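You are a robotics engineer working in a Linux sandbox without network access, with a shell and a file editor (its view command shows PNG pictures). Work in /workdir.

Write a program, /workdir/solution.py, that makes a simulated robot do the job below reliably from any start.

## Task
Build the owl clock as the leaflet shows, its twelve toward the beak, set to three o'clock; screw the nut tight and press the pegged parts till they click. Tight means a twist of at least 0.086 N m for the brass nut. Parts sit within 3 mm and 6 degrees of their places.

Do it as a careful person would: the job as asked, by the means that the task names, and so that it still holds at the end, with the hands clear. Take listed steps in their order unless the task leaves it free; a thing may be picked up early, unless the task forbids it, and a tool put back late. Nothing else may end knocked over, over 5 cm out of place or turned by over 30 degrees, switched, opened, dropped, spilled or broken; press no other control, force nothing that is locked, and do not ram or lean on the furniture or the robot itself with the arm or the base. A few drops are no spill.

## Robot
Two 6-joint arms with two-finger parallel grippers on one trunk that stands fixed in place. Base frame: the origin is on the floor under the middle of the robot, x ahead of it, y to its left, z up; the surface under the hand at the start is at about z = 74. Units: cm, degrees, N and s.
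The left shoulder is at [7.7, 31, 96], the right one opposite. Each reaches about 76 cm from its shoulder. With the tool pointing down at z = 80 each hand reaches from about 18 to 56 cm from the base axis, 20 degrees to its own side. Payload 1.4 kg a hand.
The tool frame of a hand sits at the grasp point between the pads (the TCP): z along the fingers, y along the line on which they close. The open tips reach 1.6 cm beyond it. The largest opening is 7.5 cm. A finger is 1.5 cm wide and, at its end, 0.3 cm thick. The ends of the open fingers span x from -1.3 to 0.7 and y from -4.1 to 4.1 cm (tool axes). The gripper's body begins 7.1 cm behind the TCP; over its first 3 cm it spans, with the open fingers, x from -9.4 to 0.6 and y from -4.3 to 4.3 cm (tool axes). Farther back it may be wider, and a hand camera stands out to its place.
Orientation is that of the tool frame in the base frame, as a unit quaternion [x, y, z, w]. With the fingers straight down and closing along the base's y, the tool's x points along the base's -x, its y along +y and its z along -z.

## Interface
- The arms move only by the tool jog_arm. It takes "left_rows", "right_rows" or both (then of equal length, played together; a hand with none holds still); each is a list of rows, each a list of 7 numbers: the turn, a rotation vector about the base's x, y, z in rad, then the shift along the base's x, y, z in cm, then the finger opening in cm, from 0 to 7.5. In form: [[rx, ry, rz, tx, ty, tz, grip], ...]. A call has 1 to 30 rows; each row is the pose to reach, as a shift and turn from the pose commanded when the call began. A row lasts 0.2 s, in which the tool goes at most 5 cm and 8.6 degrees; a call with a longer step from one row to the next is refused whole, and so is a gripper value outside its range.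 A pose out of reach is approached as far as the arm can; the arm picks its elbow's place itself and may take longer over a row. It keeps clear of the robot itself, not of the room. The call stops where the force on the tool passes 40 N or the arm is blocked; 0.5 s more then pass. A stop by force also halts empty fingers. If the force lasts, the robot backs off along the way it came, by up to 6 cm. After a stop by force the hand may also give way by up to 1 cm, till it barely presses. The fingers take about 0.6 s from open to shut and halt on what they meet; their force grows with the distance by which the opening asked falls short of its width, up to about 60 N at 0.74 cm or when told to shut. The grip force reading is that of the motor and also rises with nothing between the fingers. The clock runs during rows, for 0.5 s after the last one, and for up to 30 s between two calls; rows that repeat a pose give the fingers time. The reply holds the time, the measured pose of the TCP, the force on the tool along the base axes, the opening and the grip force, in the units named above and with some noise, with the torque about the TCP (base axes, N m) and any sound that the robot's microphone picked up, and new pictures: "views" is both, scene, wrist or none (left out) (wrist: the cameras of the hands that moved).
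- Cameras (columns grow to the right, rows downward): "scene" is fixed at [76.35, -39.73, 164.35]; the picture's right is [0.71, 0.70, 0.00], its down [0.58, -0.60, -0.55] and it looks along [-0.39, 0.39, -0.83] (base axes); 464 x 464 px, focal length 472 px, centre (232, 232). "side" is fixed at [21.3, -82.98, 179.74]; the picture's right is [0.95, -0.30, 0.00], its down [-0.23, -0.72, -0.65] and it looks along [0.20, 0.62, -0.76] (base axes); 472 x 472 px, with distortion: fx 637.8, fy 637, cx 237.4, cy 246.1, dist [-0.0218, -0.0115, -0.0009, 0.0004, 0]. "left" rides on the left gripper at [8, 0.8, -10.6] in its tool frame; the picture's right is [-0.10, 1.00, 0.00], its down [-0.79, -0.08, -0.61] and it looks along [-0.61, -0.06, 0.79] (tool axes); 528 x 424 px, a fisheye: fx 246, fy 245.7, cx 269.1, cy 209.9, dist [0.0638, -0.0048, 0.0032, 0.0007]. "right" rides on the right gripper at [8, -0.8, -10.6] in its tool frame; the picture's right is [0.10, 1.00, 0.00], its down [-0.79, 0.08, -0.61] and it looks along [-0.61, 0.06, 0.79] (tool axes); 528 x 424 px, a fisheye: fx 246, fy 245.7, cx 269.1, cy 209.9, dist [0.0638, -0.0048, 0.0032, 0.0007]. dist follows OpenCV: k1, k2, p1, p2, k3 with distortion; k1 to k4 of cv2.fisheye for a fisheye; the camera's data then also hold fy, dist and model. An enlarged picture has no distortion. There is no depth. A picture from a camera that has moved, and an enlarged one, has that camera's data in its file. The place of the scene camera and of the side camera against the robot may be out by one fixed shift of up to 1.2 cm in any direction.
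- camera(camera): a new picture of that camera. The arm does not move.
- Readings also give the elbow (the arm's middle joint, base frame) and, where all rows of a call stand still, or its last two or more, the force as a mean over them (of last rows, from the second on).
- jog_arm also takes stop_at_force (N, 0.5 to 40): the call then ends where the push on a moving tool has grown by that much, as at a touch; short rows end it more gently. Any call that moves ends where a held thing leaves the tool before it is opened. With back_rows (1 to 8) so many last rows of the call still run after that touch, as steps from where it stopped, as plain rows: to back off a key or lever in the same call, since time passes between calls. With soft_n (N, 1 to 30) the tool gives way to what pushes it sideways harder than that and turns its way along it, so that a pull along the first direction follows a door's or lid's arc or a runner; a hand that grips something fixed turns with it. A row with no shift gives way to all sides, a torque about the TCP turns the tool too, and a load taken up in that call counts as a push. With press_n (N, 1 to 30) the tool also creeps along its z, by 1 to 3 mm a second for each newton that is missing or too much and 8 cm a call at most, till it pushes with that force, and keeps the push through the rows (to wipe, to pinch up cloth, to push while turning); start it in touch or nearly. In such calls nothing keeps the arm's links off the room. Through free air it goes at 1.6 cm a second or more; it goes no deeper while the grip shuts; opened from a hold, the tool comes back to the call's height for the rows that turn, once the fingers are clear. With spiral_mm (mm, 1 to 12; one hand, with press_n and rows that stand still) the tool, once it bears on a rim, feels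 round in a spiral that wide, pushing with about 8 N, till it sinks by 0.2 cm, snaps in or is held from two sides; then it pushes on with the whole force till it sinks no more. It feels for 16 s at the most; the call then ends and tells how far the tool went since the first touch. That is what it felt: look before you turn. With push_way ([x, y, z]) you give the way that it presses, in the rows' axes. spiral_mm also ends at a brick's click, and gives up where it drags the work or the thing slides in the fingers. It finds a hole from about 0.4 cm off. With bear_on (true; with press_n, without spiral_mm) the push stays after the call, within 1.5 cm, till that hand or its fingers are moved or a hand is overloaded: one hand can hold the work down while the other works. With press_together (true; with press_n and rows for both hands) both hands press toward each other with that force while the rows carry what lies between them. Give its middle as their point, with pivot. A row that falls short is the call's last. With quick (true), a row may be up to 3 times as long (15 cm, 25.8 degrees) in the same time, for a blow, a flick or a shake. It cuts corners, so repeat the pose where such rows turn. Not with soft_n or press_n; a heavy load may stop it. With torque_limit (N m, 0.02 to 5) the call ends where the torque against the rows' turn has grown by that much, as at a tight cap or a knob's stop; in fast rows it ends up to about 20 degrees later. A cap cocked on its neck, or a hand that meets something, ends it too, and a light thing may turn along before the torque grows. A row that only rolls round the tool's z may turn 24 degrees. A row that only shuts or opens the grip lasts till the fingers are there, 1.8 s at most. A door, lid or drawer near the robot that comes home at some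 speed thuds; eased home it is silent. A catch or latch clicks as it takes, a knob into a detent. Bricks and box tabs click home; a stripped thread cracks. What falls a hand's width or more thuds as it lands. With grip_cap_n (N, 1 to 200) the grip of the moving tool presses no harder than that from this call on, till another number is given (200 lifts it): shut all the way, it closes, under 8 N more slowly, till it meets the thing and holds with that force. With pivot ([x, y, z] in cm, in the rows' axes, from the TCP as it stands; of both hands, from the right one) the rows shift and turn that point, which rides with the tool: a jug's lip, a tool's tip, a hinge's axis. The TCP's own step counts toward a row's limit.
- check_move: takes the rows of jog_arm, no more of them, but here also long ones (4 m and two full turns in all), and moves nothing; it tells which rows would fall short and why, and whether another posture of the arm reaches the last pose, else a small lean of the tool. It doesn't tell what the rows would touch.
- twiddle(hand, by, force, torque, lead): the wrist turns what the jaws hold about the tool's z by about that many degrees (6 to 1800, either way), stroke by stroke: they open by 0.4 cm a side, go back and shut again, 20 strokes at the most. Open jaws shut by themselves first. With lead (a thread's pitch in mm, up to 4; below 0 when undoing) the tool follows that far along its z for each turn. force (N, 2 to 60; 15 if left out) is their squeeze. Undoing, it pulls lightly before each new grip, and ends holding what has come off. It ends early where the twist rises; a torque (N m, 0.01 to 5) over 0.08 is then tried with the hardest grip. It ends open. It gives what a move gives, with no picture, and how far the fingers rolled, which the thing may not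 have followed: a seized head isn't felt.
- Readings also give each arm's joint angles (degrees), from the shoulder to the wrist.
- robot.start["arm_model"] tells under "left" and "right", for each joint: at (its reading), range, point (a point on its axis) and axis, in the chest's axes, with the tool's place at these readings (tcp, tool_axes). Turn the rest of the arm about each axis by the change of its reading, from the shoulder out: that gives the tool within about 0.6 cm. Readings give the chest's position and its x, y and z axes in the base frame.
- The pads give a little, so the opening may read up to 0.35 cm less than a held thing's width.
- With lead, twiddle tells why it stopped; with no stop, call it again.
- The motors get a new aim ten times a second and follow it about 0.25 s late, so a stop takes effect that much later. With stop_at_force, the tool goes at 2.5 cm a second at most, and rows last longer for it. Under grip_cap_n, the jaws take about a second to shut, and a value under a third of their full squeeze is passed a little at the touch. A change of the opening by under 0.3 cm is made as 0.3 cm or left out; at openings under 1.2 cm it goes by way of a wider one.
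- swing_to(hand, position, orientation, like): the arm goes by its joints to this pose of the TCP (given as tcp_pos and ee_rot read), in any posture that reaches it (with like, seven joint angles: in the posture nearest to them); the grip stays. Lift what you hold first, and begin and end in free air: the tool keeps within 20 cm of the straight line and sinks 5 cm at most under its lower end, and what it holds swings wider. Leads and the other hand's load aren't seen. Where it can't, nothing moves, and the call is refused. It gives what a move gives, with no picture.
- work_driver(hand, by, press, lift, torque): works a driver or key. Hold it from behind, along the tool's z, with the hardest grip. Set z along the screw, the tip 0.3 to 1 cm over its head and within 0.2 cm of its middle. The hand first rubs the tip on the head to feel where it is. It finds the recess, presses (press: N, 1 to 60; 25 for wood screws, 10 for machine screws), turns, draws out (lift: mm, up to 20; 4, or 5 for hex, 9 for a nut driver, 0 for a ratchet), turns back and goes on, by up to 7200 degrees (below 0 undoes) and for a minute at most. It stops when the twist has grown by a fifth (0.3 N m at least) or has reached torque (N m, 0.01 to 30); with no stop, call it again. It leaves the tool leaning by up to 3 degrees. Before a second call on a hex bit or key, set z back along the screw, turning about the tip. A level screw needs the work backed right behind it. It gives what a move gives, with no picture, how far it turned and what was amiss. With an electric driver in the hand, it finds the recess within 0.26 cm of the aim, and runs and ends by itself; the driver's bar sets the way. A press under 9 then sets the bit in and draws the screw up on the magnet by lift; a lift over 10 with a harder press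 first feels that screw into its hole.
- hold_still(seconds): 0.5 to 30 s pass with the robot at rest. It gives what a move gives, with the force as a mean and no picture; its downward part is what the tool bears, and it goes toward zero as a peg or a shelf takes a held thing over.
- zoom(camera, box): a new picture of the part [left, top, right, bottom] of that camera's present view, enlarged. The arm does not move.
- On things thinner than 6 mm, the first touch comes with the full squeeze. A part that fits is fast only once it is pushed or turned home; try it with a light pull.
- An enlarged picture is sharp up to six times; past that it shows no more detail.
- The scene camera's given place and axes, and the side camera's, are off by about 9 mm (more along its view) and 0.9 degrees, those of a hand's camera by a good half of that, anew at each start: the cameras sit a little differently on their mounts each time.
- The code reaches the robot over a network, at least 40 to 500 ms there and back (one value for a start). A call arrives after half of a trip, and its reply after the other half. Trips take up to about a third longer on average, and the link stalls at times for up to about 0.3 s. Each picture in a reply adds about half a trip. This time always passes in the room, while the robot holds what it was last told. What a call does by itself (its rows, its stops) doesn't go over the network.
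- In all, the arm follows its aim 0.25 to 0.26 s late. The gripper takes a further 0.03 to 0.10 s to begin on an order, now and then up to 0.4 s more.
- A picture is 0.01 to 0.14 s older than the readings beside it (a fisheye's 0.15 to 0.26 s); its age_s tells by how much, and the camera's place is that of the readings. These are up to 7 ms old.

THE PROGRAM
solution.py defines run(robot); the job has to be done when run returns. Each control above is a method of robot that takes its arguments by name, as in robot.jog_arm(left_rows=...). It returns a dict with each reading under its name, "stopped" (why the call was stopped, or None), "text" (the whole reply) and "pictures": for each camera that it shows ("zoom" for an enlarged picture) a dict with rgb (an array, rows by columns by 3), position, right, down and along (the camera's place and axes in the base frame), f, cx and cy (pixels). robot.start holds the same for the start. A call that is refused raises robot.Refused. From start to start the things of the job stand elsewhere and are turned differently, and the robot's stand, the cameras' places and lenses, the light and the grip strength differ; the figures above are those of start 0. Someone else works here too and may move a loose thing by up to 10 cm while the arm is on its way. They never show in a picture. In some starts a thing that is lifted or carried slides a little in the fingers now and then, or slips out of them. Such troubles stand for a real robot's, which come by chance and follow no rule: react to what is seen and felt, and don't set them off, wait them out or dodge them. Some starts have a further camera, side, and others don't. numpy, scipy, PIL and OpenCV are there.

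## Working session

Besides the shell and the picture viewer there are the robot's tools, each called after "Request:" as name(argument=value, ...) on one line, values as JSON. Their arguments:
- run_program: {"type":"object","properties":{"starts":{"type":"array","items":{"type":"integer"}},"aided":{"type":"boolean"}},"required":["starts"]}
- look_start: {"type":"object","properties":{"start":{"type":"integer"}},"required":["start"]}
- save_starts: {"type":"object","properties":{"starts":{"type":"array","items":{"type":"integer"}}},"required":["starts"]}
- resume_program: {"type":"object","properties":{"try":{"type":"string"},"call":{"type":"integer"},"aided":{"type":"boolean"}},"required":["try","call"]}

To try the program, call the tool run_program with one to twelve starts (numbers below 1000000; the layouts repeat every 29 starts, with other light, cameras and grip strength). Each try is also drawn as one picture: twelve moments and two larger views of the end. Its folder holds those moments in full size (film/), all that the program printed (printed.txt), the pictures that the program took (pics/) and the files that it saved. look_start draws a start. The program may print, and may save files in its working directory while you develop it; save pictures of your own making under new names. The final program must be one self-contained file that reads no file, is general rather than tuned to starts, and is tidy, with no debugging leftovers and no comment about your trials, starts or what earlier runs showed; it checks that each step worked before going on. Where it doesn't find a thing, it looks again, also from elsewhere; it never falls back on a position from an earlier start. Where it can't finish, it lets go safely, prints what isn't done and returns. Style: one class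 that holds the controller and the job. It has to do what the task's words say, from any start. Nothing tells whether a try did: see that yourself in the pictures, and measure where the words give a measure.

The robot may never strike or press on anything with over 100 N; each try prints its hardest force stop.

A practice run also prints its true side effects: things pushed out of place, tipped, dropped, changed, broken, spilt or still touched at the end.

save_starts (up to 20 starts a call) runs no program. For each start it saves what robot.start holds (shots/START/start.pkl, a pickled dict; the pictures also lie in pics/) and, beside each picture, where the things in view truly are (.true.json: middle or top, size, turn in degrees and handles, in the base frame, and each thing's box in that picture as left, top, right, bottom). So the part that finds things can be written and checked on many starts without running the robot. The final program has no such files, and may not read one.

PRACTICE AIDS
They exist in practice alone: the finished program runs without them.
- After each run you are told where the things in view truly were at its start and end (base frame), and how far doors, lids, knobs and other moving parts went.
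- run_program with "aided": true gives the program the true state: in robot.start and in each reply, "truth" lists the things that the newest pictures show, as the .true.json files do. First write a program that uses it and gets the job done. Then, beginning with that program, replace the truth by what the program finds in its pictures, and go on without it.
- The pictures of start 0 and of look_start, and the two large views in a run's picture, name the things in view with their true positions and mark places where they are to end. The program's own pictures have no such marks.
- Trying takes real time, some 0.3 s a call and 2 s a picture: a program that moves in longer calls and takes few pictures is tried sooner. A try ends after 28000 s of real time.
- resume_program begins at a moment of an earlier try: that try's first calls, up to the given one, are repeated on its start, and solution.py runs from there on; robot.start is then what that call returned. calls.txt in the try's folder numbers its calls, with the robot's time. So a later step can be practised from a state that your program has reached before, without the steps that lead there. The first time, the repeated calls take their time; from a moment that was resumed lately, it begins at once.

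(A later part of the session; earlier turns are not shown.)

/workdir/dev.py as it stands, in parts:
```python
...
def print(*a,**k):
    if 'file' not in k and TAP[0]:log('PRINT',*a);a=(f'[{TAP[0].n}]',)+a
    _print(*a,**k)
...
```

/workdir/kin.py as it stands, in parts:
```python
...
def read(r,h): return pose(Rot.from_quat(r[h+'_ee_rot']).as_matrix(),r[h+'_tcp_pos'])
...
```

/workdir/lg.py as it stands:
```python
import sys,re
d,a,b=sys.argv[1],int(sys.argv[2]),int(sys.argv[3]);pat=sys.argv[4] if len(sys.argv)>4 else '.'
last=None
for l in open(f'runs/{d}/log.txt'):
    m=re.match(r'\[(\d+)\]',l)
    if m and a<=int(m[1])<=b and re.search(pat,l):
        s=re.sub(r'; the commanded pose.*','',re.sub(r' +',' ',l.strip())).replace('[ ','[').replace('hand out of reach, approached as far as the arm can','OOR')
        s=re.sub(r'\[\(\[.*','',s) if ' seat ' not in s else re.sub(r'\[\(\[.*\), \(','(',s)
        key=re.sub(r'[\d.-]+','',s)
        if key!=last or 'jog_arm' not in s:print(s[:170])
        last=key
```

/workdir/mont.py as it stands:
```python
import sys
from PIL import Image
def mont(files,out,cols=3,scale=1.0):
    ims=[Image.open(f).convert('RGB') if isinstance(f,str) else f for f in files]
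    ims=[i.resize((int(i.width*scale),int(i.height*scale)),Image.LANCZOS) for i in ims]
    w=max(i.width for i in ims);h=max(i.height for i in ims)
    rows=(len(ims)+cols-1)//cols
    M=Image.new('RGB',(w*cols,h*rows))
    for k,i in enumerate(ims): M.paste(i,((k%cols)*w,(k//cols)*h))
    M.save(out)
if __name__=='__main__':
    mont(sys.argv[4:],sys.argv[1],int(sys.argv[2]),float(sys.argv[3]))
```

```bash
cd /workdir && R=runs/030_start8/fits && ls $R | awk -F_ '$1>=756 && $1<=870' | tr '\n' ' '; python lg.py 030_start8 850 930 | cut -c1-160; grep -h "DONE 1[23] " runs/02[5-9]*/log.txt runs/030*/log.txt | sed 's/.*DONE//' | cut -c1-150
```

```text
0756_minute.jpg 0759_board.jpg 0760_minute.jpg 0760_shaft.jpg 0762_board.jpg 0763_minute.jpg 0763_shaft.jpg 0768_board.jpg 0769_minute.jpg 0769_shaft.jpg 0774_board.jpg 0775_minute.jpg 0775_shaft.jpg 0781_board.jpg 0782_minute.jpg 0782_shaft.jpg 0788_board.jpg 0789_minute.jpg 0789_shaft.jpg 0793_board.jpg 0794_minute.jpg 0794_shaft.jpg 0800_board.jpg 0801_minute.jpg 0801_shaft.jpg 0807_board.jpg 0808_minute.jpg 0808_shaft.jpg 0812_board.jpg 0813_minute.jpg 0813_shaft.jpg 0819_board.jpg 0820_minute.jpg 0820_shaft.jpg 0826_board.jpg 0827_minute.jpg 0827_shaft.jpg 0833_board.jpg 0834_minute.jpg 0834_shaft.jpg 0838_minute.jpg 0843_minute.jpg 0845_minute.jpg 0847_minute.jpg 0851_minute.jpg 0853_minute.jpg 0855_board.jpg 0856_minute.jpg 0856_shaft.jpg 0858_board.jpg 0859_minute.jpg 0859_shaft.jpg 0870_board.jpg [850] gripped at [0.14 -0.09 0.08 0.12 0.12 0.23] gap 1.44 1.57
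[853] lifted [0.13 0.04 0.1 -0.08 -0.09 -1.54] [0.17 0.05 0.07 0.38 -0.27 -1.21] 0.99
[862] dip minute 0 2 [-0.02 -0.01] 0.53 0.53
[863] slid [-0.05 -0.06 -0.16]
[865] push 5 [0.5 -0.7 8.2] 81.03
[866] jog_arm None | heard: snap
[866] push 9 [0.9 -0.4 13.1] 80.87
[871] seat minute 0.97 [-0.02 0.03 0.04 0.12 0.04 -0.39] 0.09 [([0.03, -0.13, 5.0, 0.0], 0)]
[871] DONE 13 minute 
[871] CHECKPOINT step13
[871] plan cap left 8.0 0.09 [51.37 37.87 0. ] False
[879] gripped at [0.06 -0.08 0.06 -0.07 0.01 0.19] gap 1.21 1.29
[882] lifted [0.05 0. 0.09 0.05 -0.03 0.11] [0.03 0. 0.12 0.03 -0.06 0.11] 0.9
[895] dip cap 0 5 [0.03 0.04] -0.02 0.01
[902] dip cap 1 2 [-0.08 -0.07] -0.03 -0.0
[909] dip cap 2 2 [0.05 -0.02] -0.03 -0.01
[917] dip cap 3 3 [-0.04 0.01] 0.34 0.37
[919] push 5 [2.5 -0.2 9.6] 81.6
[920] push 9 [-1. 1.2 12.7] 81.54
[921] push 13 [-2.6 1.3 16.4] 81.49
[922] jog_arm None | heard: snap
[922] push 17 [0.8 -0.5 20.5] 81.37
[927] seat cap 0.96 [-0.03 0.03 -0.05 -0.23 -0.01 -0. ] 0.13 [([-0.05, -0.06, 5.8, 16.0], 0)]
[927] DONE 14 cap 
[927] CHECKPOINT step14
[927] PRINT The owl clock is built.
[929] PRINT END {'wing': [[1.2, 0.0], [1.2, 0.0]], 'foot': [[1.2, 0.0], [1.2, 0.0]], 'beak': [[1.2, 0.0]], 'eye': [[1.2, 99.0], [1.2, -112.0]], 'pupil': [[2.1, 
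 12 hour [([-0.02, -0.03, 4.1, -88.0], 0)]
 13 minute [([0.07, -0.13, 5.0, 1.0], 0)]
 12 hour [([-0.07, -0.06, 4.1, -91.0], 0)]
 13 minute [([-0.04, -0.12, 5.0, -1.0], 0)]
 12 hour [([-0.12, 0.0, 4.1, -90.0], 0)]
 13 minute [([-0.06, -0.02, 5.0, 0.0], 0)]
 12 hour [([0.05, -0.0, 4.1, -93.0], 0)]
 13 minute [([0.07, -0.02, 5.0, 0.0], 0)]
 12 hour [([0.01, -0.04, 4.1, -89.0], 0)]
 13 minute [([0.03, -0.06, 5.0, 1.0], 0)]
 12 hour [([0.01, 0.02, 4.1, -92.0], 0)]
 13 minute [([0.01, -0.02, 5.0, 0.0], 0)]
 12 hour [([-0.03, -0.05, 4.1, -91.0], 0)]
 13 minute [([0.05, -0.04, 5.0, 0.0], 0)]
 12 hour [([0.02, -0.05, 4.1, -90.0], 0)]
 13 minute [([0.0, -0.12, 5.0, 0.0], 0)]
 12 hour [([-0.01, 0.07, 4.1, -90.0], 0)]
 13 minute [([-0.01, -0.02, 5.0, -1.0], 0)]
 12 hour [([-0.03, -0.08, 4.1, -90.0], 0)]
 13 minute [([0.03, -0.13, 5.0, 0.0], 0)]
```

```bash
cd /workdir && R=runs/030_start8/fits && python mont.py tmp/m.png 4 1.0 $R/0763_minute.jpg $R/0763_shaft.jpg $R/0794_minute.jpg $R/0794_shaft.jpg $R/0859_minute.jpg $R/0859_shaft.jpg $R/0756_minute.jpg $R/0853_minute.jpg
```

```text
(no output)
```

View /workdir/tmp/m.png

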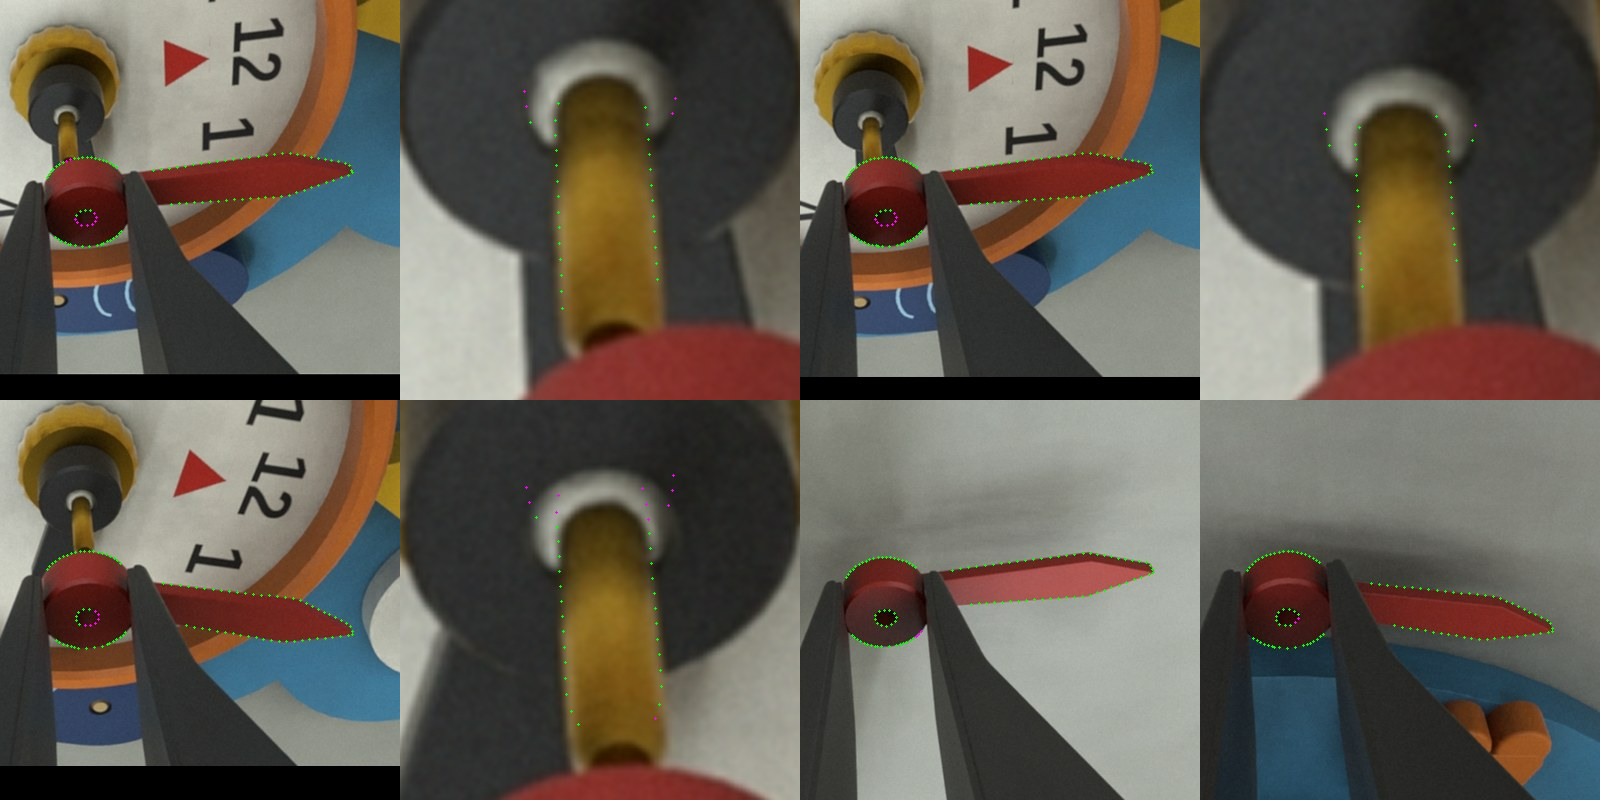

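```bash
cd /workdir && cat dips.py; grep -H "dip \(minute\|cap\|hour\)" runs/02[5-9]*/log.txt runs/030*/log.txt | sed 's/runs\///; s/\/log.txt:/ /' | tr -s ' ' | sed 's/\[ /[/' | awk '{k=$1" "$4; if(k!=p){printf "\n%s:",k;p=k}; printf " (%s %s)%s",$7,$8,($NF>0.3?"*":"")}' | tr -d '[]'
```

```text
import sys,re,glob,numpy as np
rows={}
for d in sorted(sum((glob.glob(f'runs/{p}*') for p in sys.argv[1:]),[])):
    arm=lean=None;seq=[];L=open(d+'/log.txt').read().splitlines()
    for l in L:
        m=re.match(r'\[\d+\] plan (\w+) (\w+) ([\d.]+)',l)
        if m:arm,lean=m[2][0],m[3][:-2]
        m=re.match(r'\[(\d+)\] dip (\w+) (\d+) (\d+) \[\s*(\S+)\s+(\S+?)\s*\] (\S+) (\S+)',l)
        if m:
            if m[3]=='0':seq=[];rows.setdefault(m[2],[]).append((d[5:].replace('_start','/'),m[1],arm+lean,seq))
            seq.append((float(m[5]),float(m[6]),float(m[8])>.24,int(m[4])))
for k,v in rows.items():
    print(k,' | '.join(f"{d}@{c} {a} n{len(s)} "+(f"({s[-1][0]*10:.1f},{s[-1][1]*10:.1f})" if s[-1][2] else 'FAIL') for d,c,a,s in v))
print('approaches per dip',np.mean([x[3]+1 for v in rows.values() for r in v for x in r[3]]).round(1))

025_start1 hour: (0.07 0.04) (-0.06 0.)*
025_start1 minute: (-0. -0.03)*
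025_start1 cap: (0. 0.05) (-0.08 -0.06) (0.07 -0.04)*
025_start6 hour: (0. 0.05)*
027_start3 hour: (-0.03 -0.01)*
027_start3 minute: (0.02 0.)*
027_start3 cap: (-0.02 -0.) (0.04 -0.01) (-0. 0.06) (-0.16 0.03)*
027_start7 hour: (0.04 0.06)*
027_start7 minute: (-0.01 -0.05) (-0.03 0.03) (0.12 0.03)*
027_start7 cap: (-0.01 0.01)*
028_start12 hour: (0. 0.06)*
028_start12 minute: (-0.02 -0.08)*
028_start12 cap: (0.01 0.05)*
028_start4 hour: (-0.01 -0.)*
028_start4 minute: (-0.03 -0.02) (0.02 -0.02)*
028_start4 cap: (-0.06 -0.03) (0.02 0.06) (0.12 -0.04) (-0.03 0.04)*
028_start9 hour: (0.06 -0.02) (0. 0.05)*
028_start9 minute: (0.04 -0.03)*
028_start9 cap: (0.06 0.06) (-0.05 -0.03)*
030_start0 hour: (0.05 0.02)*
030_start0 minute: (-0. 0.02)*
030_start0 cap: (-0.04 -0.06)*
030_start11 hour: (-0.01 -0.04)*
030_start11 minute: (-0.05 -0.03) (0.01 0.06)*
030_start11 cap: (-0.05 0.01) (-0. -0.02) (0.08 0.04) (0.13 -0.05) (-0.15 0.03)*
030_start5 hour: (0.03 -0.03)*
030_start5 minute: (-0.02 0.03)*
030_start5 cap: (0.02 0.02) (-0.09 -0.01)*
030_start8 hour: (-0.07 -0.)*
030_start8 minute: (0. 0.) (-0.05 -0.01) (0.16 0.01) (0.09 -0.04) (-0.13 -0.01) (0.05 0.04) (-0.04 -0.11) (-0.11 0.12) (0.03 0.07) (0.1 -0.11) (-0.23 -0.03) (0.23 0.06) (-0.02 -0.01)*
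030_start8 cap: (0.03 0.04) (-0.08 -0.07) (0.05 -0.02) (-0.04 0.01)*
```

```bash
cd /workdir && cat > t13.py <<'E'
import sys,re,glob,itertools,numpy as np
rows={}
for d in sorted(sum((glob.glob(f'runs/{p}*/') for p in sys.argv[1:]),[])):
    try:L=open(d+'/log.txt').read().splitlines()
    except:continue
    for l in L:
        m=re.match(r'\[(\d+)\] dip (\w+) (\d+) (\d+) \[\s*(\S+)\s+(\S+?)\s*\] (\S+) (\S+)',l)
        if m:
            if m[3]=='0':seq=[];rows.setdefault(m[2],[]).append(seq)
            seq.append((float(m[5]),float(m[6]),float(m[8])>.24))
O=np.array(list(itertools.product(np.linspace(-.36,.36,49),repeat=2)))
for kinds in (('minute','cap'),('minute',),('cap',),('hour',),('wing',),('foot','beak'),('eye',),('pupil',),('movement',),('nut',)):
    S=sum((rows[k] for k in kinds),[]);res=[]
    for r,sx,sy,mx,p in itertools.product((.03,.045,.06,.075,.09,.11,.14,.18),(.03,.05,.075,.1),(.02,.035,.055),(-.04,-.02,0,.02,.04),(3,6)):
        b=(1+(((O-[mx,0])/[sx,sy])**2).sum(1)/4)**-3;b/=b.sum();ll=0
        for s in S:
            w=b
            for x,y,h in s:
                c=.97/(1+(np.hypot(O[:,0]-x,O[:,1]-y)/r)**p);w=w*(c if h else 1-c)
            ll+=np.log(w.sum())
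        res.append((round(ll,1),r,sx,sy,mx,p))
    res.sort(reverse=True);print(kinds,len(S),'dips/try',np.mean([len(s) for s in S]).round(2),res[:5])
E
python t13.py 025 026 027 028 030
```

```text
('minute', 'cap') 21 dips/try 2.52 [(np.float64(-31.5), 0.075, 0.075, 0.02, -0.02, 6), (np.float64(-31.6), 0.075, 0.075, 0.02, -0.02, 3), (np.float64(-31.7), 0.075, 0.075, 0.02, -0.04, 3), (np.float64(-31.7), 0.075, 0.05, 0.02, -0.02, 6), (np.float64(-31.8), 0.075, 0.075, 0.02, 0, 6)]
('minute',) 11 dips/try 2.36 [(np.float64(-11.5), 0.11, 0.03, 0.055, 0.04, 6), (np.float64(-11.5), 0.09, 0.03, 0.055, 0.04, 6), (np.float64(-11.7), 0.11, 0.05, 0.055, 0.04, 6), (np.float64(-11.7), 0.09, 0.03, 0.035, 0.04, 6), (np.float64(-12.1), 0.11, 0.05, 0.035, 0.04, 6)]
('cap',) 10 dips/try 2.7 [(np.float64(-15.6), 0.06, 0.05, 0.02, -0.04, 6), (np.float64(-15.7), 0.075, 0.075, 0.02, -0.04, 6), (np.float64(-15.7), 0.075, 0.05, 0.02, -0.04, 6), (np.float64(-15.9), 0.06, 0.05, 0.02, -0.04, 3), (np.float64(-16.0), 0.075, 0.075, 0.02, -0.04, 3)]
('hour',) 11 dips/try 1.18 [(np.float64(-3.8), 0.14, 0.03, 0.02, -0.04, 6), (np.float64(-4.0), 0.14, 0.03, 0.035, -0.04, 6), (np.float64(-4.0), 0.11, 0.03, 0.02, -0.02, 6), (np.float64(-4.0), 0.11, 0.03, 0.02, -0.04, 6), (np.float64(-4.2), 0.18, 0.03, 0.02, -0.04, 3)]
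('wing',) 32 dips/try 1.09 [(np.float64(-14.5), 0.18, 0.03, 0.02, -0.02, 3), (np.float64(-14.6), 0.18, 0.03, 0.02, 0, 3), (np.float64(-14.6), 0.18, 0.03, 0.02, -0.04, 3), (np.float64(-14.7), 0.18, 0.03, 0.035, -0.02, 3), (np.float64(-14.8), 0.18, 0.03, 0.035, 0, 3)]
('foot', 'beak') 45 dips/try 1.44 [(np.float64(-32.4), 0.18, 0.1, 0.02, 0, 6), (np.float64(-32.4), 0.18, 0.1, 0.02, -0.02, 6), (np.float64(-32.8), 0.18, 0.1, 0.02, 0.02, 6), (np.float64(-32.8), 0.18, 0.1, 0.02, -0.04, 6), (np.float64(-32.9), 0.18, 0.1, 0.035, 0, 6)]
('eye',) 32 dips/try 2.09 [(np.float64(-39.6), 0.18, 0.1, 0.055, -0.04, 6), (np.float64(-39.9), 0.14, 0.075, 0.055, -0.04, 3), (np.float64(-40.0), 0.14, 0.1, 0.055, -0.04, 3), (np.float64(-40.0), 0.14, 0.075, 0.055, -0.04, 6), (np.float64(-40.1), 0.18, 0.1, 0.055, -0.04, 3)]
('pupil',) 29 dips/try 2.1 [(np.float64(-26.7), 0.18, 0.075, 0.055, -0.04, 6), (np.float64(-27.0), 0.18, 0.1, 0.055, -0.04, 6), (np.float64(-27.2), 0.18, 0.1, 0.055, -0.02, 6), (np.float64(-27.2), 0.18, 0.075, 0.055, -0.02, 6), (np.float64(-27.3), 0.18, 0.1, 0.035, -0.04, 6)]
('movement',) 17 dips/try 2.94 [(np.float64(-26.9), 0.075, 0.03, 0.035, -0.04, 3), (np.float64(-27.0), 0.09, 0.05, 0.035, -0.04, 3), (np.float64(-27.0), 0.075, 0.05, 0.035, -0.02, 3), (np.float64(-27.0), 0.075, 0.05, 0.035, -0.04, 3), (np.float64(-27.0), 0.075, 0.05, 0.02, -0.04, 3)]
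('nut',) 12 dips/try 1.0 [(np.float64(-1.2), 0.18, 0.03, 0.02, 0.02, 6), (np.float64(-1.2), 0.18, 0.03, 0.02, 0, 6), (np.float64(-1.3), 0.18, 0.03, 0.02, 0.04, 6), (np.float64(-1.3), 0.18, 0.03, 0.02, -0.02, 6), (np.float64(-1.5), 0.18, 0.03, 0.035, 0.02, 6)]
```

```bash
cd /workdir && grep -n "nut" runs/030_start11/log.txt | grep -v "turned\|retake\|seat" | cut -c1-170 | head -30; ls runs/030_start11/fits | grep -i "nut\|beak" | awk -F_ '$1>=555 && $1<=620' | tr '\n' ' '
```

```text
12:[69] blob [31.99 21.14] 5.4 False nut 0.73 True [31.96 21.13 74.01  0.04  0.05  0.  ]
16:[72] blob [56.53 29.22] 3.6 False minute 1.0 True [57.78 26.08 74.01  0.03 -0.09 13.73]
19:[76] SURVEY board:0.7/0 pupil:0.7/0 foot:0.7/-0 foot:0.7/-0 beak:0.7/1 wing:0.7/1 wing:0.7/-0 pupil:0.6/0 eye:0.6/0 hour:0.5/0 nut:0.6/0 movement:0.5/0 face:0.5/0 minu
173:[557] plan nut left 0.0 0.25 [31.91 21.05  0.  ] False
176:[566] PRINT Setback: the nut has left the fingers.
178:[570] blob [31.89 21.32] 4.8 True nut 0.47 True [32.06 21.25 73.69  0.22  0.09  0.  ]
180:[574] blob [32.02 21.4 ] 5.0 True nut 0.51 True [32.22 21.42 73.61  0.03 -0.13  0.  ]
181:[577] blob [31.96 21.23] 4.9 True nut 0.47 True [32.08 21.13 73.7   0.02 -0.22  0.  ]
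184:[584] blob [31.9  21.43] 5.2 True nut 0.72 True [31.88 21.39 73.86  0.17  0.23  0.  ]
185:[584] plan nut left 0.0 0.26 [31.82 21.48  0.  ] False
189:[604] dip nut 0 0 [-0.04  0.1 ] 0.64 0.64
237:[737] DONE 11 nut [([0.0, -0.05, 3.2, 8.0], 0)]
250:[765] plan minute left 0.0 1.26 [57.72 26.   13.59] False
253:[785] dip minute 0 2 [-0.05 -0.03] 0.03 0.11
254:[791] dip minute 1 2 [0.01 0.06] 0.59 0.59
260:[800] DONE 13 minute [([0.0, -0.12, 5.0, 0.0], 0)]
281:[871] PRINT END {'wing': [[1.2, 0.0], [1.2, 0.0]], 'foot': [[1.2, 0.0], [1.2, 0.0]], 'beak': [[1.2, 0.0]], 'eye': [[1.2, -168.0], [1.2, -129.0]], 'pupil': [[2.1, -56.
0559_nut.jpg 0561_nut.jpg 0565_nut.jpg 0570_beak.jpg 0570_beak.pkl 0570_minute.jpg 0570_minute.pkl 0570_nut.jpg 0570_nut.pkl 0571_beak.jpg 0571_beak.pkl 0571_minute.jpg 0571_minute.pkl 0571_nut.jpg 0571_nut.pkl 0574_beak.jpg 0574_beak.pkl 0574_minute.jpg 0574_minute.pkl 0574_nut.jpg 0574_nut.pkl 0577_beak.jpg 0577_beak.pkl 0577_minute.jpg 0577_minute.pkl 0577_nut.jpg 0577_nut.pkl 0584_beak.jpg 0584_beak.pkl 0584_minute.jpg 0584_minute.pkl 0584_nut.jpg 0586_nut.jpg 0588_nut.jpg 0592_nut.jpg 0594_nut.jpg 0597_nut.jpg 0600_nut.jpg 0603_nut.jpg 0606_nut.jpg 0606_nut.pkl 0615_nut_seat.jpg 
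```

```bash
cd /workdir && R=runs/030_start11/fits && python mont.py tmp/m.png 5 .8 $R/0069_nut.jpg $R/0559_nut.jpg $R/0561_nut.jpg $R/0570_nut.jpg $R/0574_nut.jpg $R/0577_nut.jpg $R/0584_nut.jpg $R/0600_nut.jpg $R/0615_nut_seat.jpg $R/0571_beak.jpg $R/0315_eye.jpg $R/0317_eye.jpg runs/030_start5/fits/0072_nut.jpg runs/030_start5/fits/0074_movement.jpg $R/0606_nut.jpg; python lg.py 030_start11 300 335 | cut -c1-180
```

```text
[301] dip eye 0 3 [-0.03 0.06] 0.1 1.7
[306] seat eye 0.98 [-0.02 0.01 0.1 -0.12 -0.41 0. ] -0.09 [([3.6, 11.45, 1.2, -168.0], 0)]
[306] DONE 5 eye 
[306] CHECKPOINT step5
[306] plan eye right 45.0 8.83 [69.28 -39.28 0. ] [38. -10. 0.]
[314] gripped at [-0.01 -0.02 -0.02 -0.02 0. -0.07] gap 5.09 5.2
[317] PRINT Setback: the eye has slid in the fingers.
[324] plan eye right 0.0 6.94 [53.92 -33.88 0.08] [38. -10. 0.]
[332] gripped at [0.08 -0.03 0.17 0.35 -0.13 0.25] gap 5.09 5.2
[335] lifted [0.02 0.08 0.17 -0.14 -0.03 0.19] [0.01 0.09 0.17 0.05 0.45 0.19] 0.79
```

View /workdir/tmp/m.png

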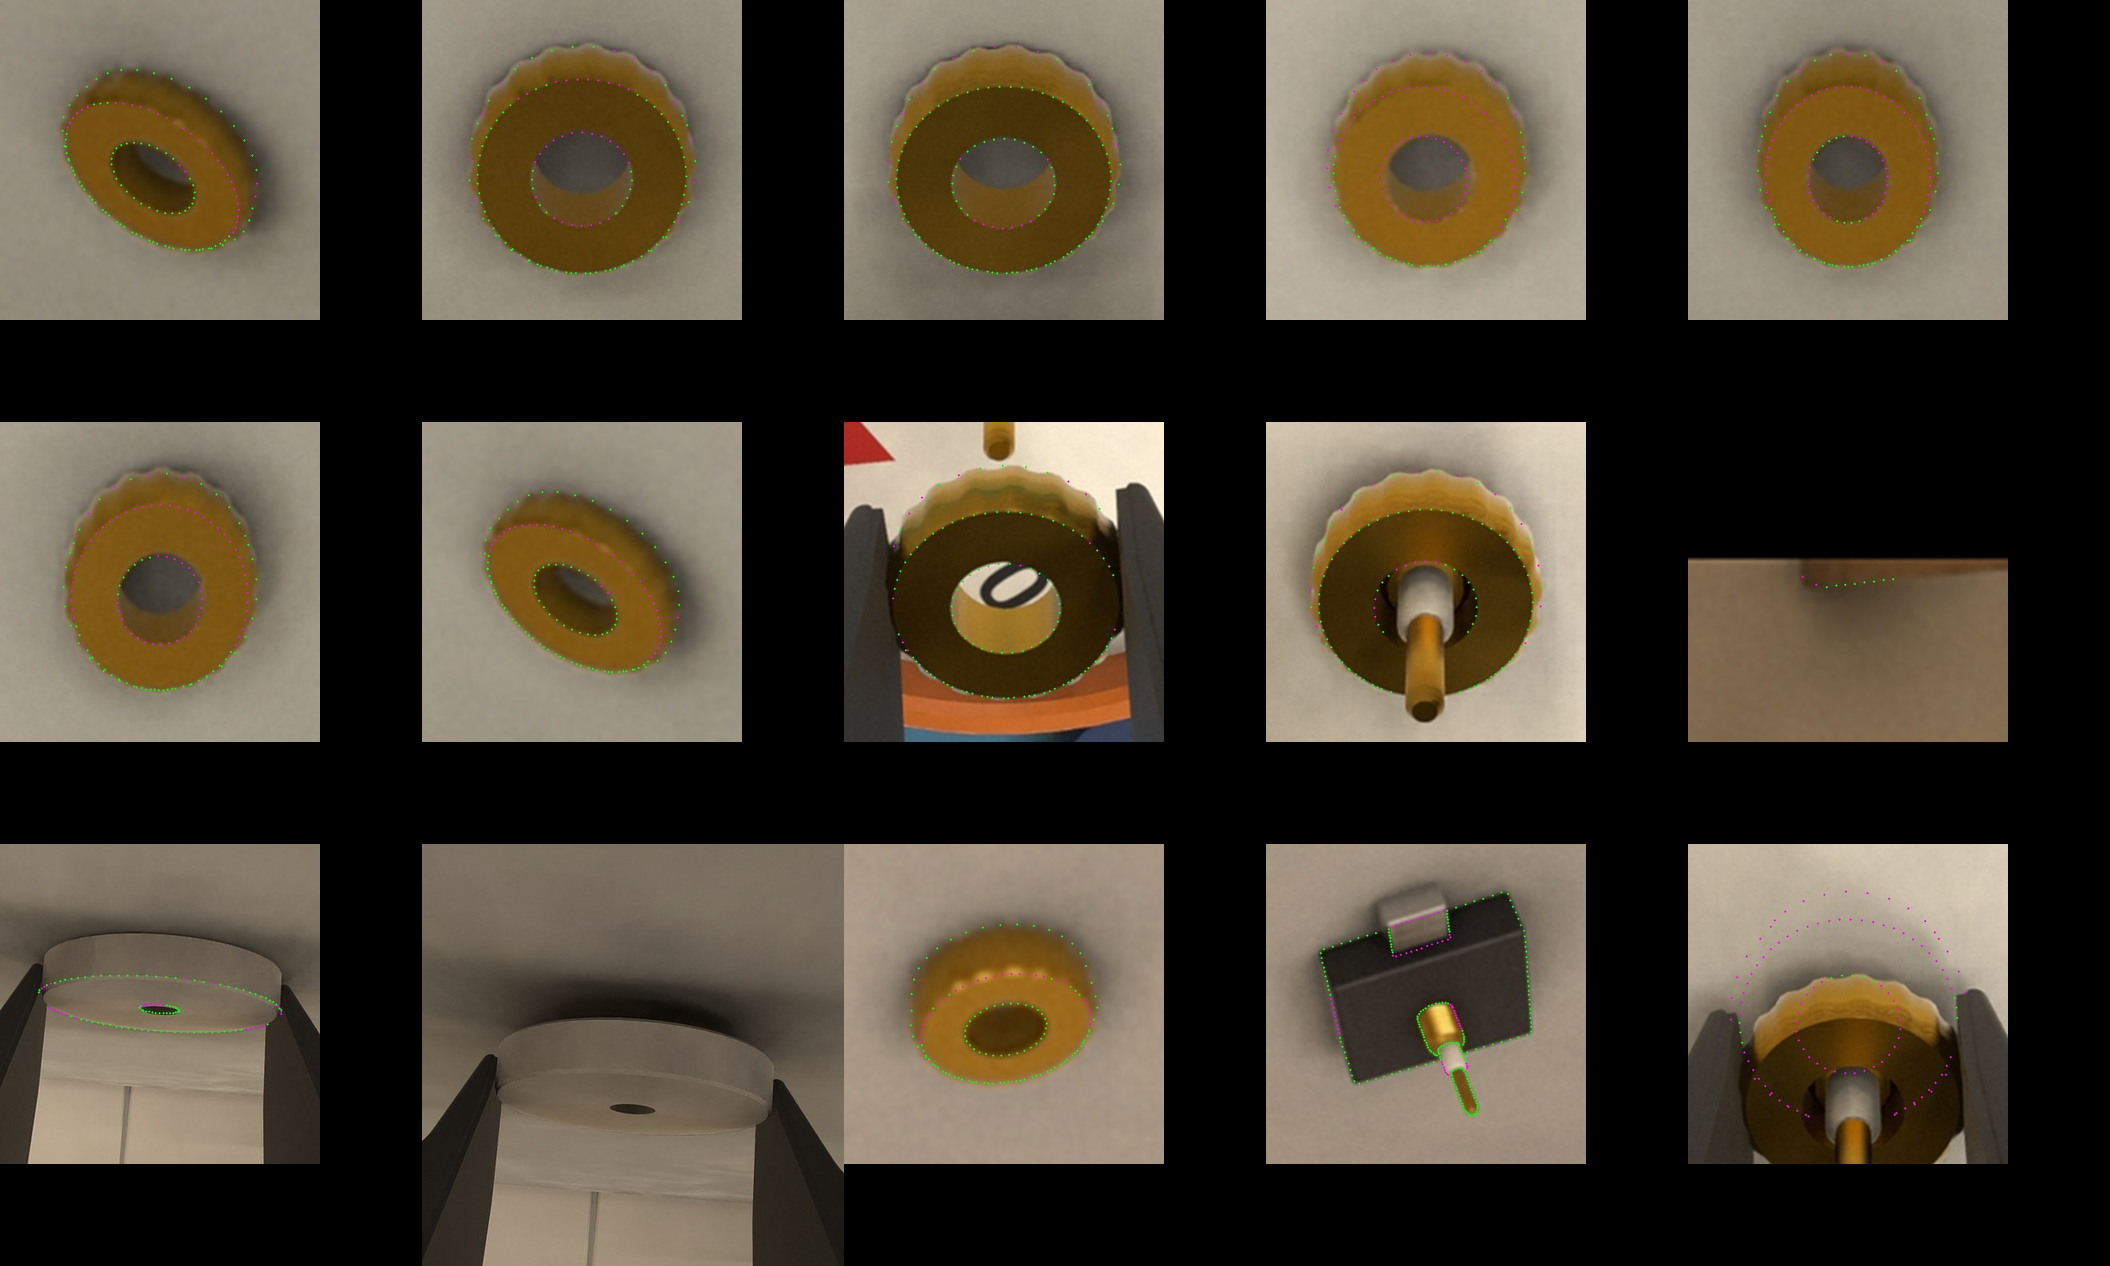

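```bash
cd /workdir && for d in runs/02[5-9]*/ runs/030*/; do python - "$d" <<'E'
import sys,re
d=sys.argv[1];kind=None;out=[];last=None;above=False
for l in open(d+'log.txt'):
    m=re.match(r'\[(\d+)\] plan (\w+)',l)
    if m:kind=m[2];above=False;last=None
    m=re.match(r'\[(\d+)\] push (\d+)',l)
    if m:
        last=int(m[2])
        if last in(6,4):above=True
    m=re.match(r'\[(\d+)\] DONE \d+ (\w+)',l)
    if m:out.append(f"{m[2][:3]}{last or '-'}{'^' if above else ''}")
print(d[5:-1],' '.join(out))
E
done
```

```text
025_start1 win13 win13 foo21 foo17 bea17 eye- eye- pup9 pup13 mov17^ fac- nut- hou13 min13 cap17
025_start2 win9 win9 foo9 foo17 bea9 eye- eye- pup13 pup13 mov17 fac-
025_start3 win9 win9 foo13 foo9 bea17 eye- eye- pup- pup9
025_start6 win13 win21 foo13 foo21 bea17 eye- eye- pup13 pup13 mov17 fac- nut-
026_start2 
026_start6 
027_start3 win9 win9 foo13 foo13 bea17 eye- eye- pup9 pup9 mov17 fac- nut- hou12^ min13 cap13
027_start4 win- win21 foo17 foo13 bea9 eye- eye- pup13 pup9
027_start7 win17 win13 foo9 foo17 bea9 eye- eye- pup13 pup9 mov17 fac- nut- hou9 min9 cap13
027_start9 win9
028_start11 win13 win9 foo25 foo17 bea9 eye- eye-
028_start12 win- win17 foo17 foo13 bea9 eye- eye- pup13 pup13 mov17 fac- nut- hou12^ min9 cap17
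028_start4 win17 win21 foo17 foo17 bea9 eye- eye- pup13 pup9 mov25 fac- nut- hou5 min9 cap17
028_start9 win13 win13 foo13 foo13 bea5 eye- eye- pup13 pup9 mov13 fac- nut- hou12^ min5 cap17
029_start11 
030_start0 win13 win9 foo13 foo9 bea13 eye- eye- pup9 pup21 mov17 fac- nut- hou12^ min5 cap13
030_start11 win13 win9 foo17 foo21 bea13 eye- eye- pup17 pup9 mov21 fac- nut- hou9 min9 cap13
030_start5 win9 win9 foo21 foo9 bea17^ eye- eye- pup9 pup5 mov13 fac- nut- hou9 min13 cap17
030_start8 win5 win9 foo13 foo17 bea13 eye- eye- pup13 pup13 mov13 fac- nut- hou9 min9 cap17
```

```bash
cd /workdir && for r in 030_start0 028_start12 028_start9 027_start3 030_start11 030_start5; do echo == $r; awk '/plan hour/{p=1} p{print} /DONE 12/{exit}' runs/$r/log.txt | tr -s ' ' | cut -c1-140 | grep -v CHECK; done
```

```text
== 030_start0
[664] plan hour left 32.0 5.83 [ 64.54 26.73 157.03] [ 54. 28. -160.]
[671] gripped at [0.04 0.02 0.03 0.11 0.29 0.08] gap 1.47 1.57
[674] lifted [ 0.06 0.12 0.07 -0.16 0. -0.08] [ 0.03 0.08 0.05 -0.16 0.42 0.16] 1.0
[681] plan hour left 8.0 1.59 [ 54.01 28.1 -158.79] False
[688] gripped at [-0.14 0.06 -0.05 -0.31 0.14 -0.01] gap 1.45 1.57
[691] lifted [ 0. -0.01 0.07 0.38 -0.13 0.27] [0.01 0.02 0.03 0.56 0.08 0.26] 0.79
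[699] dip hour 0 1 [0.05 0.02] 0.66 0.66
[700] slid [ 0.01 -0.03 -0.77]
[701] slid [ 0.02 0.02 -0.75]
[703] push 5 [-1.7 1.1 11.1] 80.55
[704] push 9 [ 2. -0.9 13.4] 80.52
[705] push 13 [ 0.4 1.3 17.6] 80.45
[706] push 17 [-0.9 0.4 21.7] 80.39
[717] push 6 [-1.4 1.7 6.5] 80.59
[718] jog_arm None | heard: snap
[718] push 12 [ 3. -1.6 16.3] 80.36
[722] seat hour 0.47 [ 0.01 -0. -0.66 -0.04 -0.06 -0.68] 0.82 [([-0.03, -0.05, 4.1, -91.0], 0)]
[725] seat hour 0.71 [ 0. 0.01 -0.76 -0.06 -0.05 -0.89] 0.82 [([-0.03, -0.05, 4.1, -91.0], 0)]
[725] DONE 12 hour [([-0.03, -0.05, 4.1, -91.0], 0)]
== 028_start12
[626] plan hour left 0.0 4.02 [ 40.96 52.14 134.6 ] False
[633] gripped at [-0.08 0.02 0. 0.03 -0.14 0.13] gap 1.48 1.57
[636] lifted [-0.11 0.19 -0.01 0.08 0.03 3.57] [-0.1 0.18 -0.04 -0.16 -0.47 3.56] 0.77
[646] dip hour 0 2 [0. 0.06] 0.54 0.54
[647] slid [-0.01 0.06 -0.84]
[648] slid [ 0.01 0.11 -0.8 ]
[650] push 5 [-1.8 1.3 10.3] 80.58
[651] push 9 [-1.3 0.3 13.4] 80.5
[652] push 13 [ 2.7 -2.4 19.3] 80.43
[653] push 17 [ 1.2 -1. 21.1] 80.3
[665] push 6 [-1.4 1.9 9.1] 80.62
[666] jog_arm None | heard: snap
[666] push 12 [ 0.5 0.8 15.5] 80.36
[670] seat hour 0.74 [ 0.02 -0.02 -0.78 -0.07 -0.03 -2.81] 0.9 [([0.05, -0.0, 4.1, -93.0], 0)]
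[670] DONE 12 hour [([0.05, -0.0, 4.1, -93.0], 0)]
== 028_start9
[808] plan hour left 32.0 5.65 [ 62.37 26.26 -52.05] [ 54. 26. -160.]
[816] gripped at [ 0.08 0.15 0.16 -0.1 0.04 -0.14] gap 1.48 1.57
[819] lifted [-0.04 -0.09 0.1 -0.13 -0.11 -3.31] [ 0.01 0.01 0.06 -0.42 0.02 -3.9 ] 0.98
[826] plan hour left 8.0 1.59 [ 53.92 26.02 -158.72] False
[833] gripped at [-0.19 0.02 0.14 -0.17 0.04 0.06] gap 1.44 1.57
[836] lifted [-0. -0.17 0.1 0.11 0.09 1.27] [ 0. -0.13 0.07 0.25 0.26 1.25] 0.77
[845] dip hour 0 1 [ 0.06 -0.02] -0.02 -0.01
[852] dip hour 1 3 [0. 0.05] 0.54 0.54
[853] slid [ 0. -0.06 -0.81]
[854] slid [ 0.04 -0.04 -0.82]
[856] push 5 [-0.7 0.5 10.5] 80.57
[857] push 9 [ 1.3 -1.6 14.5] 80.54
[858] push 13 [ 0.8 -0.2 17.6] 80.54
[859] push 17 [ 0.1 1.6 22.2] 80.51
[869] push 6 [ 1.3 -0.4 7.9] 80.55
[870] jog_arm None | heard: snap
[870] push 12 [ 1.1 -1. 16.4] 80.39
[874] seat hour 0.68 [-0.01 -0.03 -0.73 -0. -0.02 -1.72] 0.89 [([0.01, 0.02, 4.1, -92.0], 0)]
[874] DONE 12 hour [([0.01, 0.02, 4.1, -92.0], 0)]
== 027_start3
[625] plan hour left 8.0 0.35 [ 29.79 45.7 -141.34] False
[631] gripped at [-0.02 0.07 0.01 -0.09 -0.06 0.45] gap 1.51 1.57
[634] lifted [-0.01 -0.03 0.06 -0.1 -0.13 0.84] [0. 0. 0.04 0.23 0.14 0.84] 0.83
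[644] dip hour 0 3 [-0.03 -0.01] 0.76 0.76
[645] slid [ 0.02 -0.1 -0.78]
[646] slid [ 0.04 -0.06 -0.78]
[648] push 5 [ 0.2 1. 10.2] 80.58
[649] push 9 [-1.5 1.7 13.7] 80.53
[650] push 13 [ 2.5 -1.3 18.3] 80.49
[651] push 17 [ 0.3 0.6 21.7] 80.44
[659] push 6 [ 0.5 -0.3 8.4] 80.49
[660] jog_arm None | heard: snap
[660] push 12 [ 0.2 0.4 15.2] 80.3
[664] seat hour 0.65 [-0.02 -0.04 -0.63 -0.06 -0.11 -0.7 ] 0.8 [([-0.07, -0.06, 4.1, -91.0], 0)]
[664] DONE 12 hour [([-0.07, -0.06, 4.1, -91.0], 0)]
== 030_start11
[737] plan hour left 8.0 1.59 [ 32.92 41.38 -52.05] False
[744] gripped at [ 0.02 0.01 -0.03 0.16 0.09 -0.12] gap 1.44 1.57
[747] lifted [ 0. 0.04 0.04 0.24 0.08 -0.58] [ 0.01 0.06 0.02 0.42 0.04 -0.51] 0.83
[756] dip hour 0 1 [-0.01 -0.04] 0.44 0.44
[757] slid [-0.1 0.09 -0.14]
[759] push 5 [-1.9 1.7 8.7] 79.89
[760] jog_arm None | heard: snap
[760] push 9 [-3.9 3.4 11. ] 79.7
[765] seat hour 0.71 [ 0.06 -0.02 -0.03 -0.02 -0.24 0.11] 0.02 [([0.02, -0.05, 4.1, -90.0], 0)]
[765] DONE 12 hour [([0.02, -0.05, 4.1, -90.0], 0)]
== 030_start5
[770] plan hour left 8.0 1.59 [ 29.24 59.86 -17.16] False
[778] gripped at [ 0.18 -0.01 -0.08 0.1 0.09 -0.13] gap 1.45 1.57
[781] lifted [ 0.01 0.17 0.03 0.19 -0.2 -0.64] [ 0.01 0.19 0.03 0.48 -0.29 -0.59] 0.85
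[792] dip hour 0 3 [ 0.03 -0.03] 0.66 0.66
[793] slid [-0.12 0.01 -0.1 ]
[795] push 5 [0. 0.2 9.1] 79.9
[796] jog_arm None | heard: snap
[796] push 9 [ 1.2 -1.2 11.9] 79.76
[801] seat hour 0.68 [-0.04 0. 0.02 0.21 -0.41 0.22] 0.04 [([-0.01, 0.07, 4.1, -90.0], 0)]
[801] DONE 12 hour [([-0.01, 0.07, 4.1, -90.0], 0)]
```

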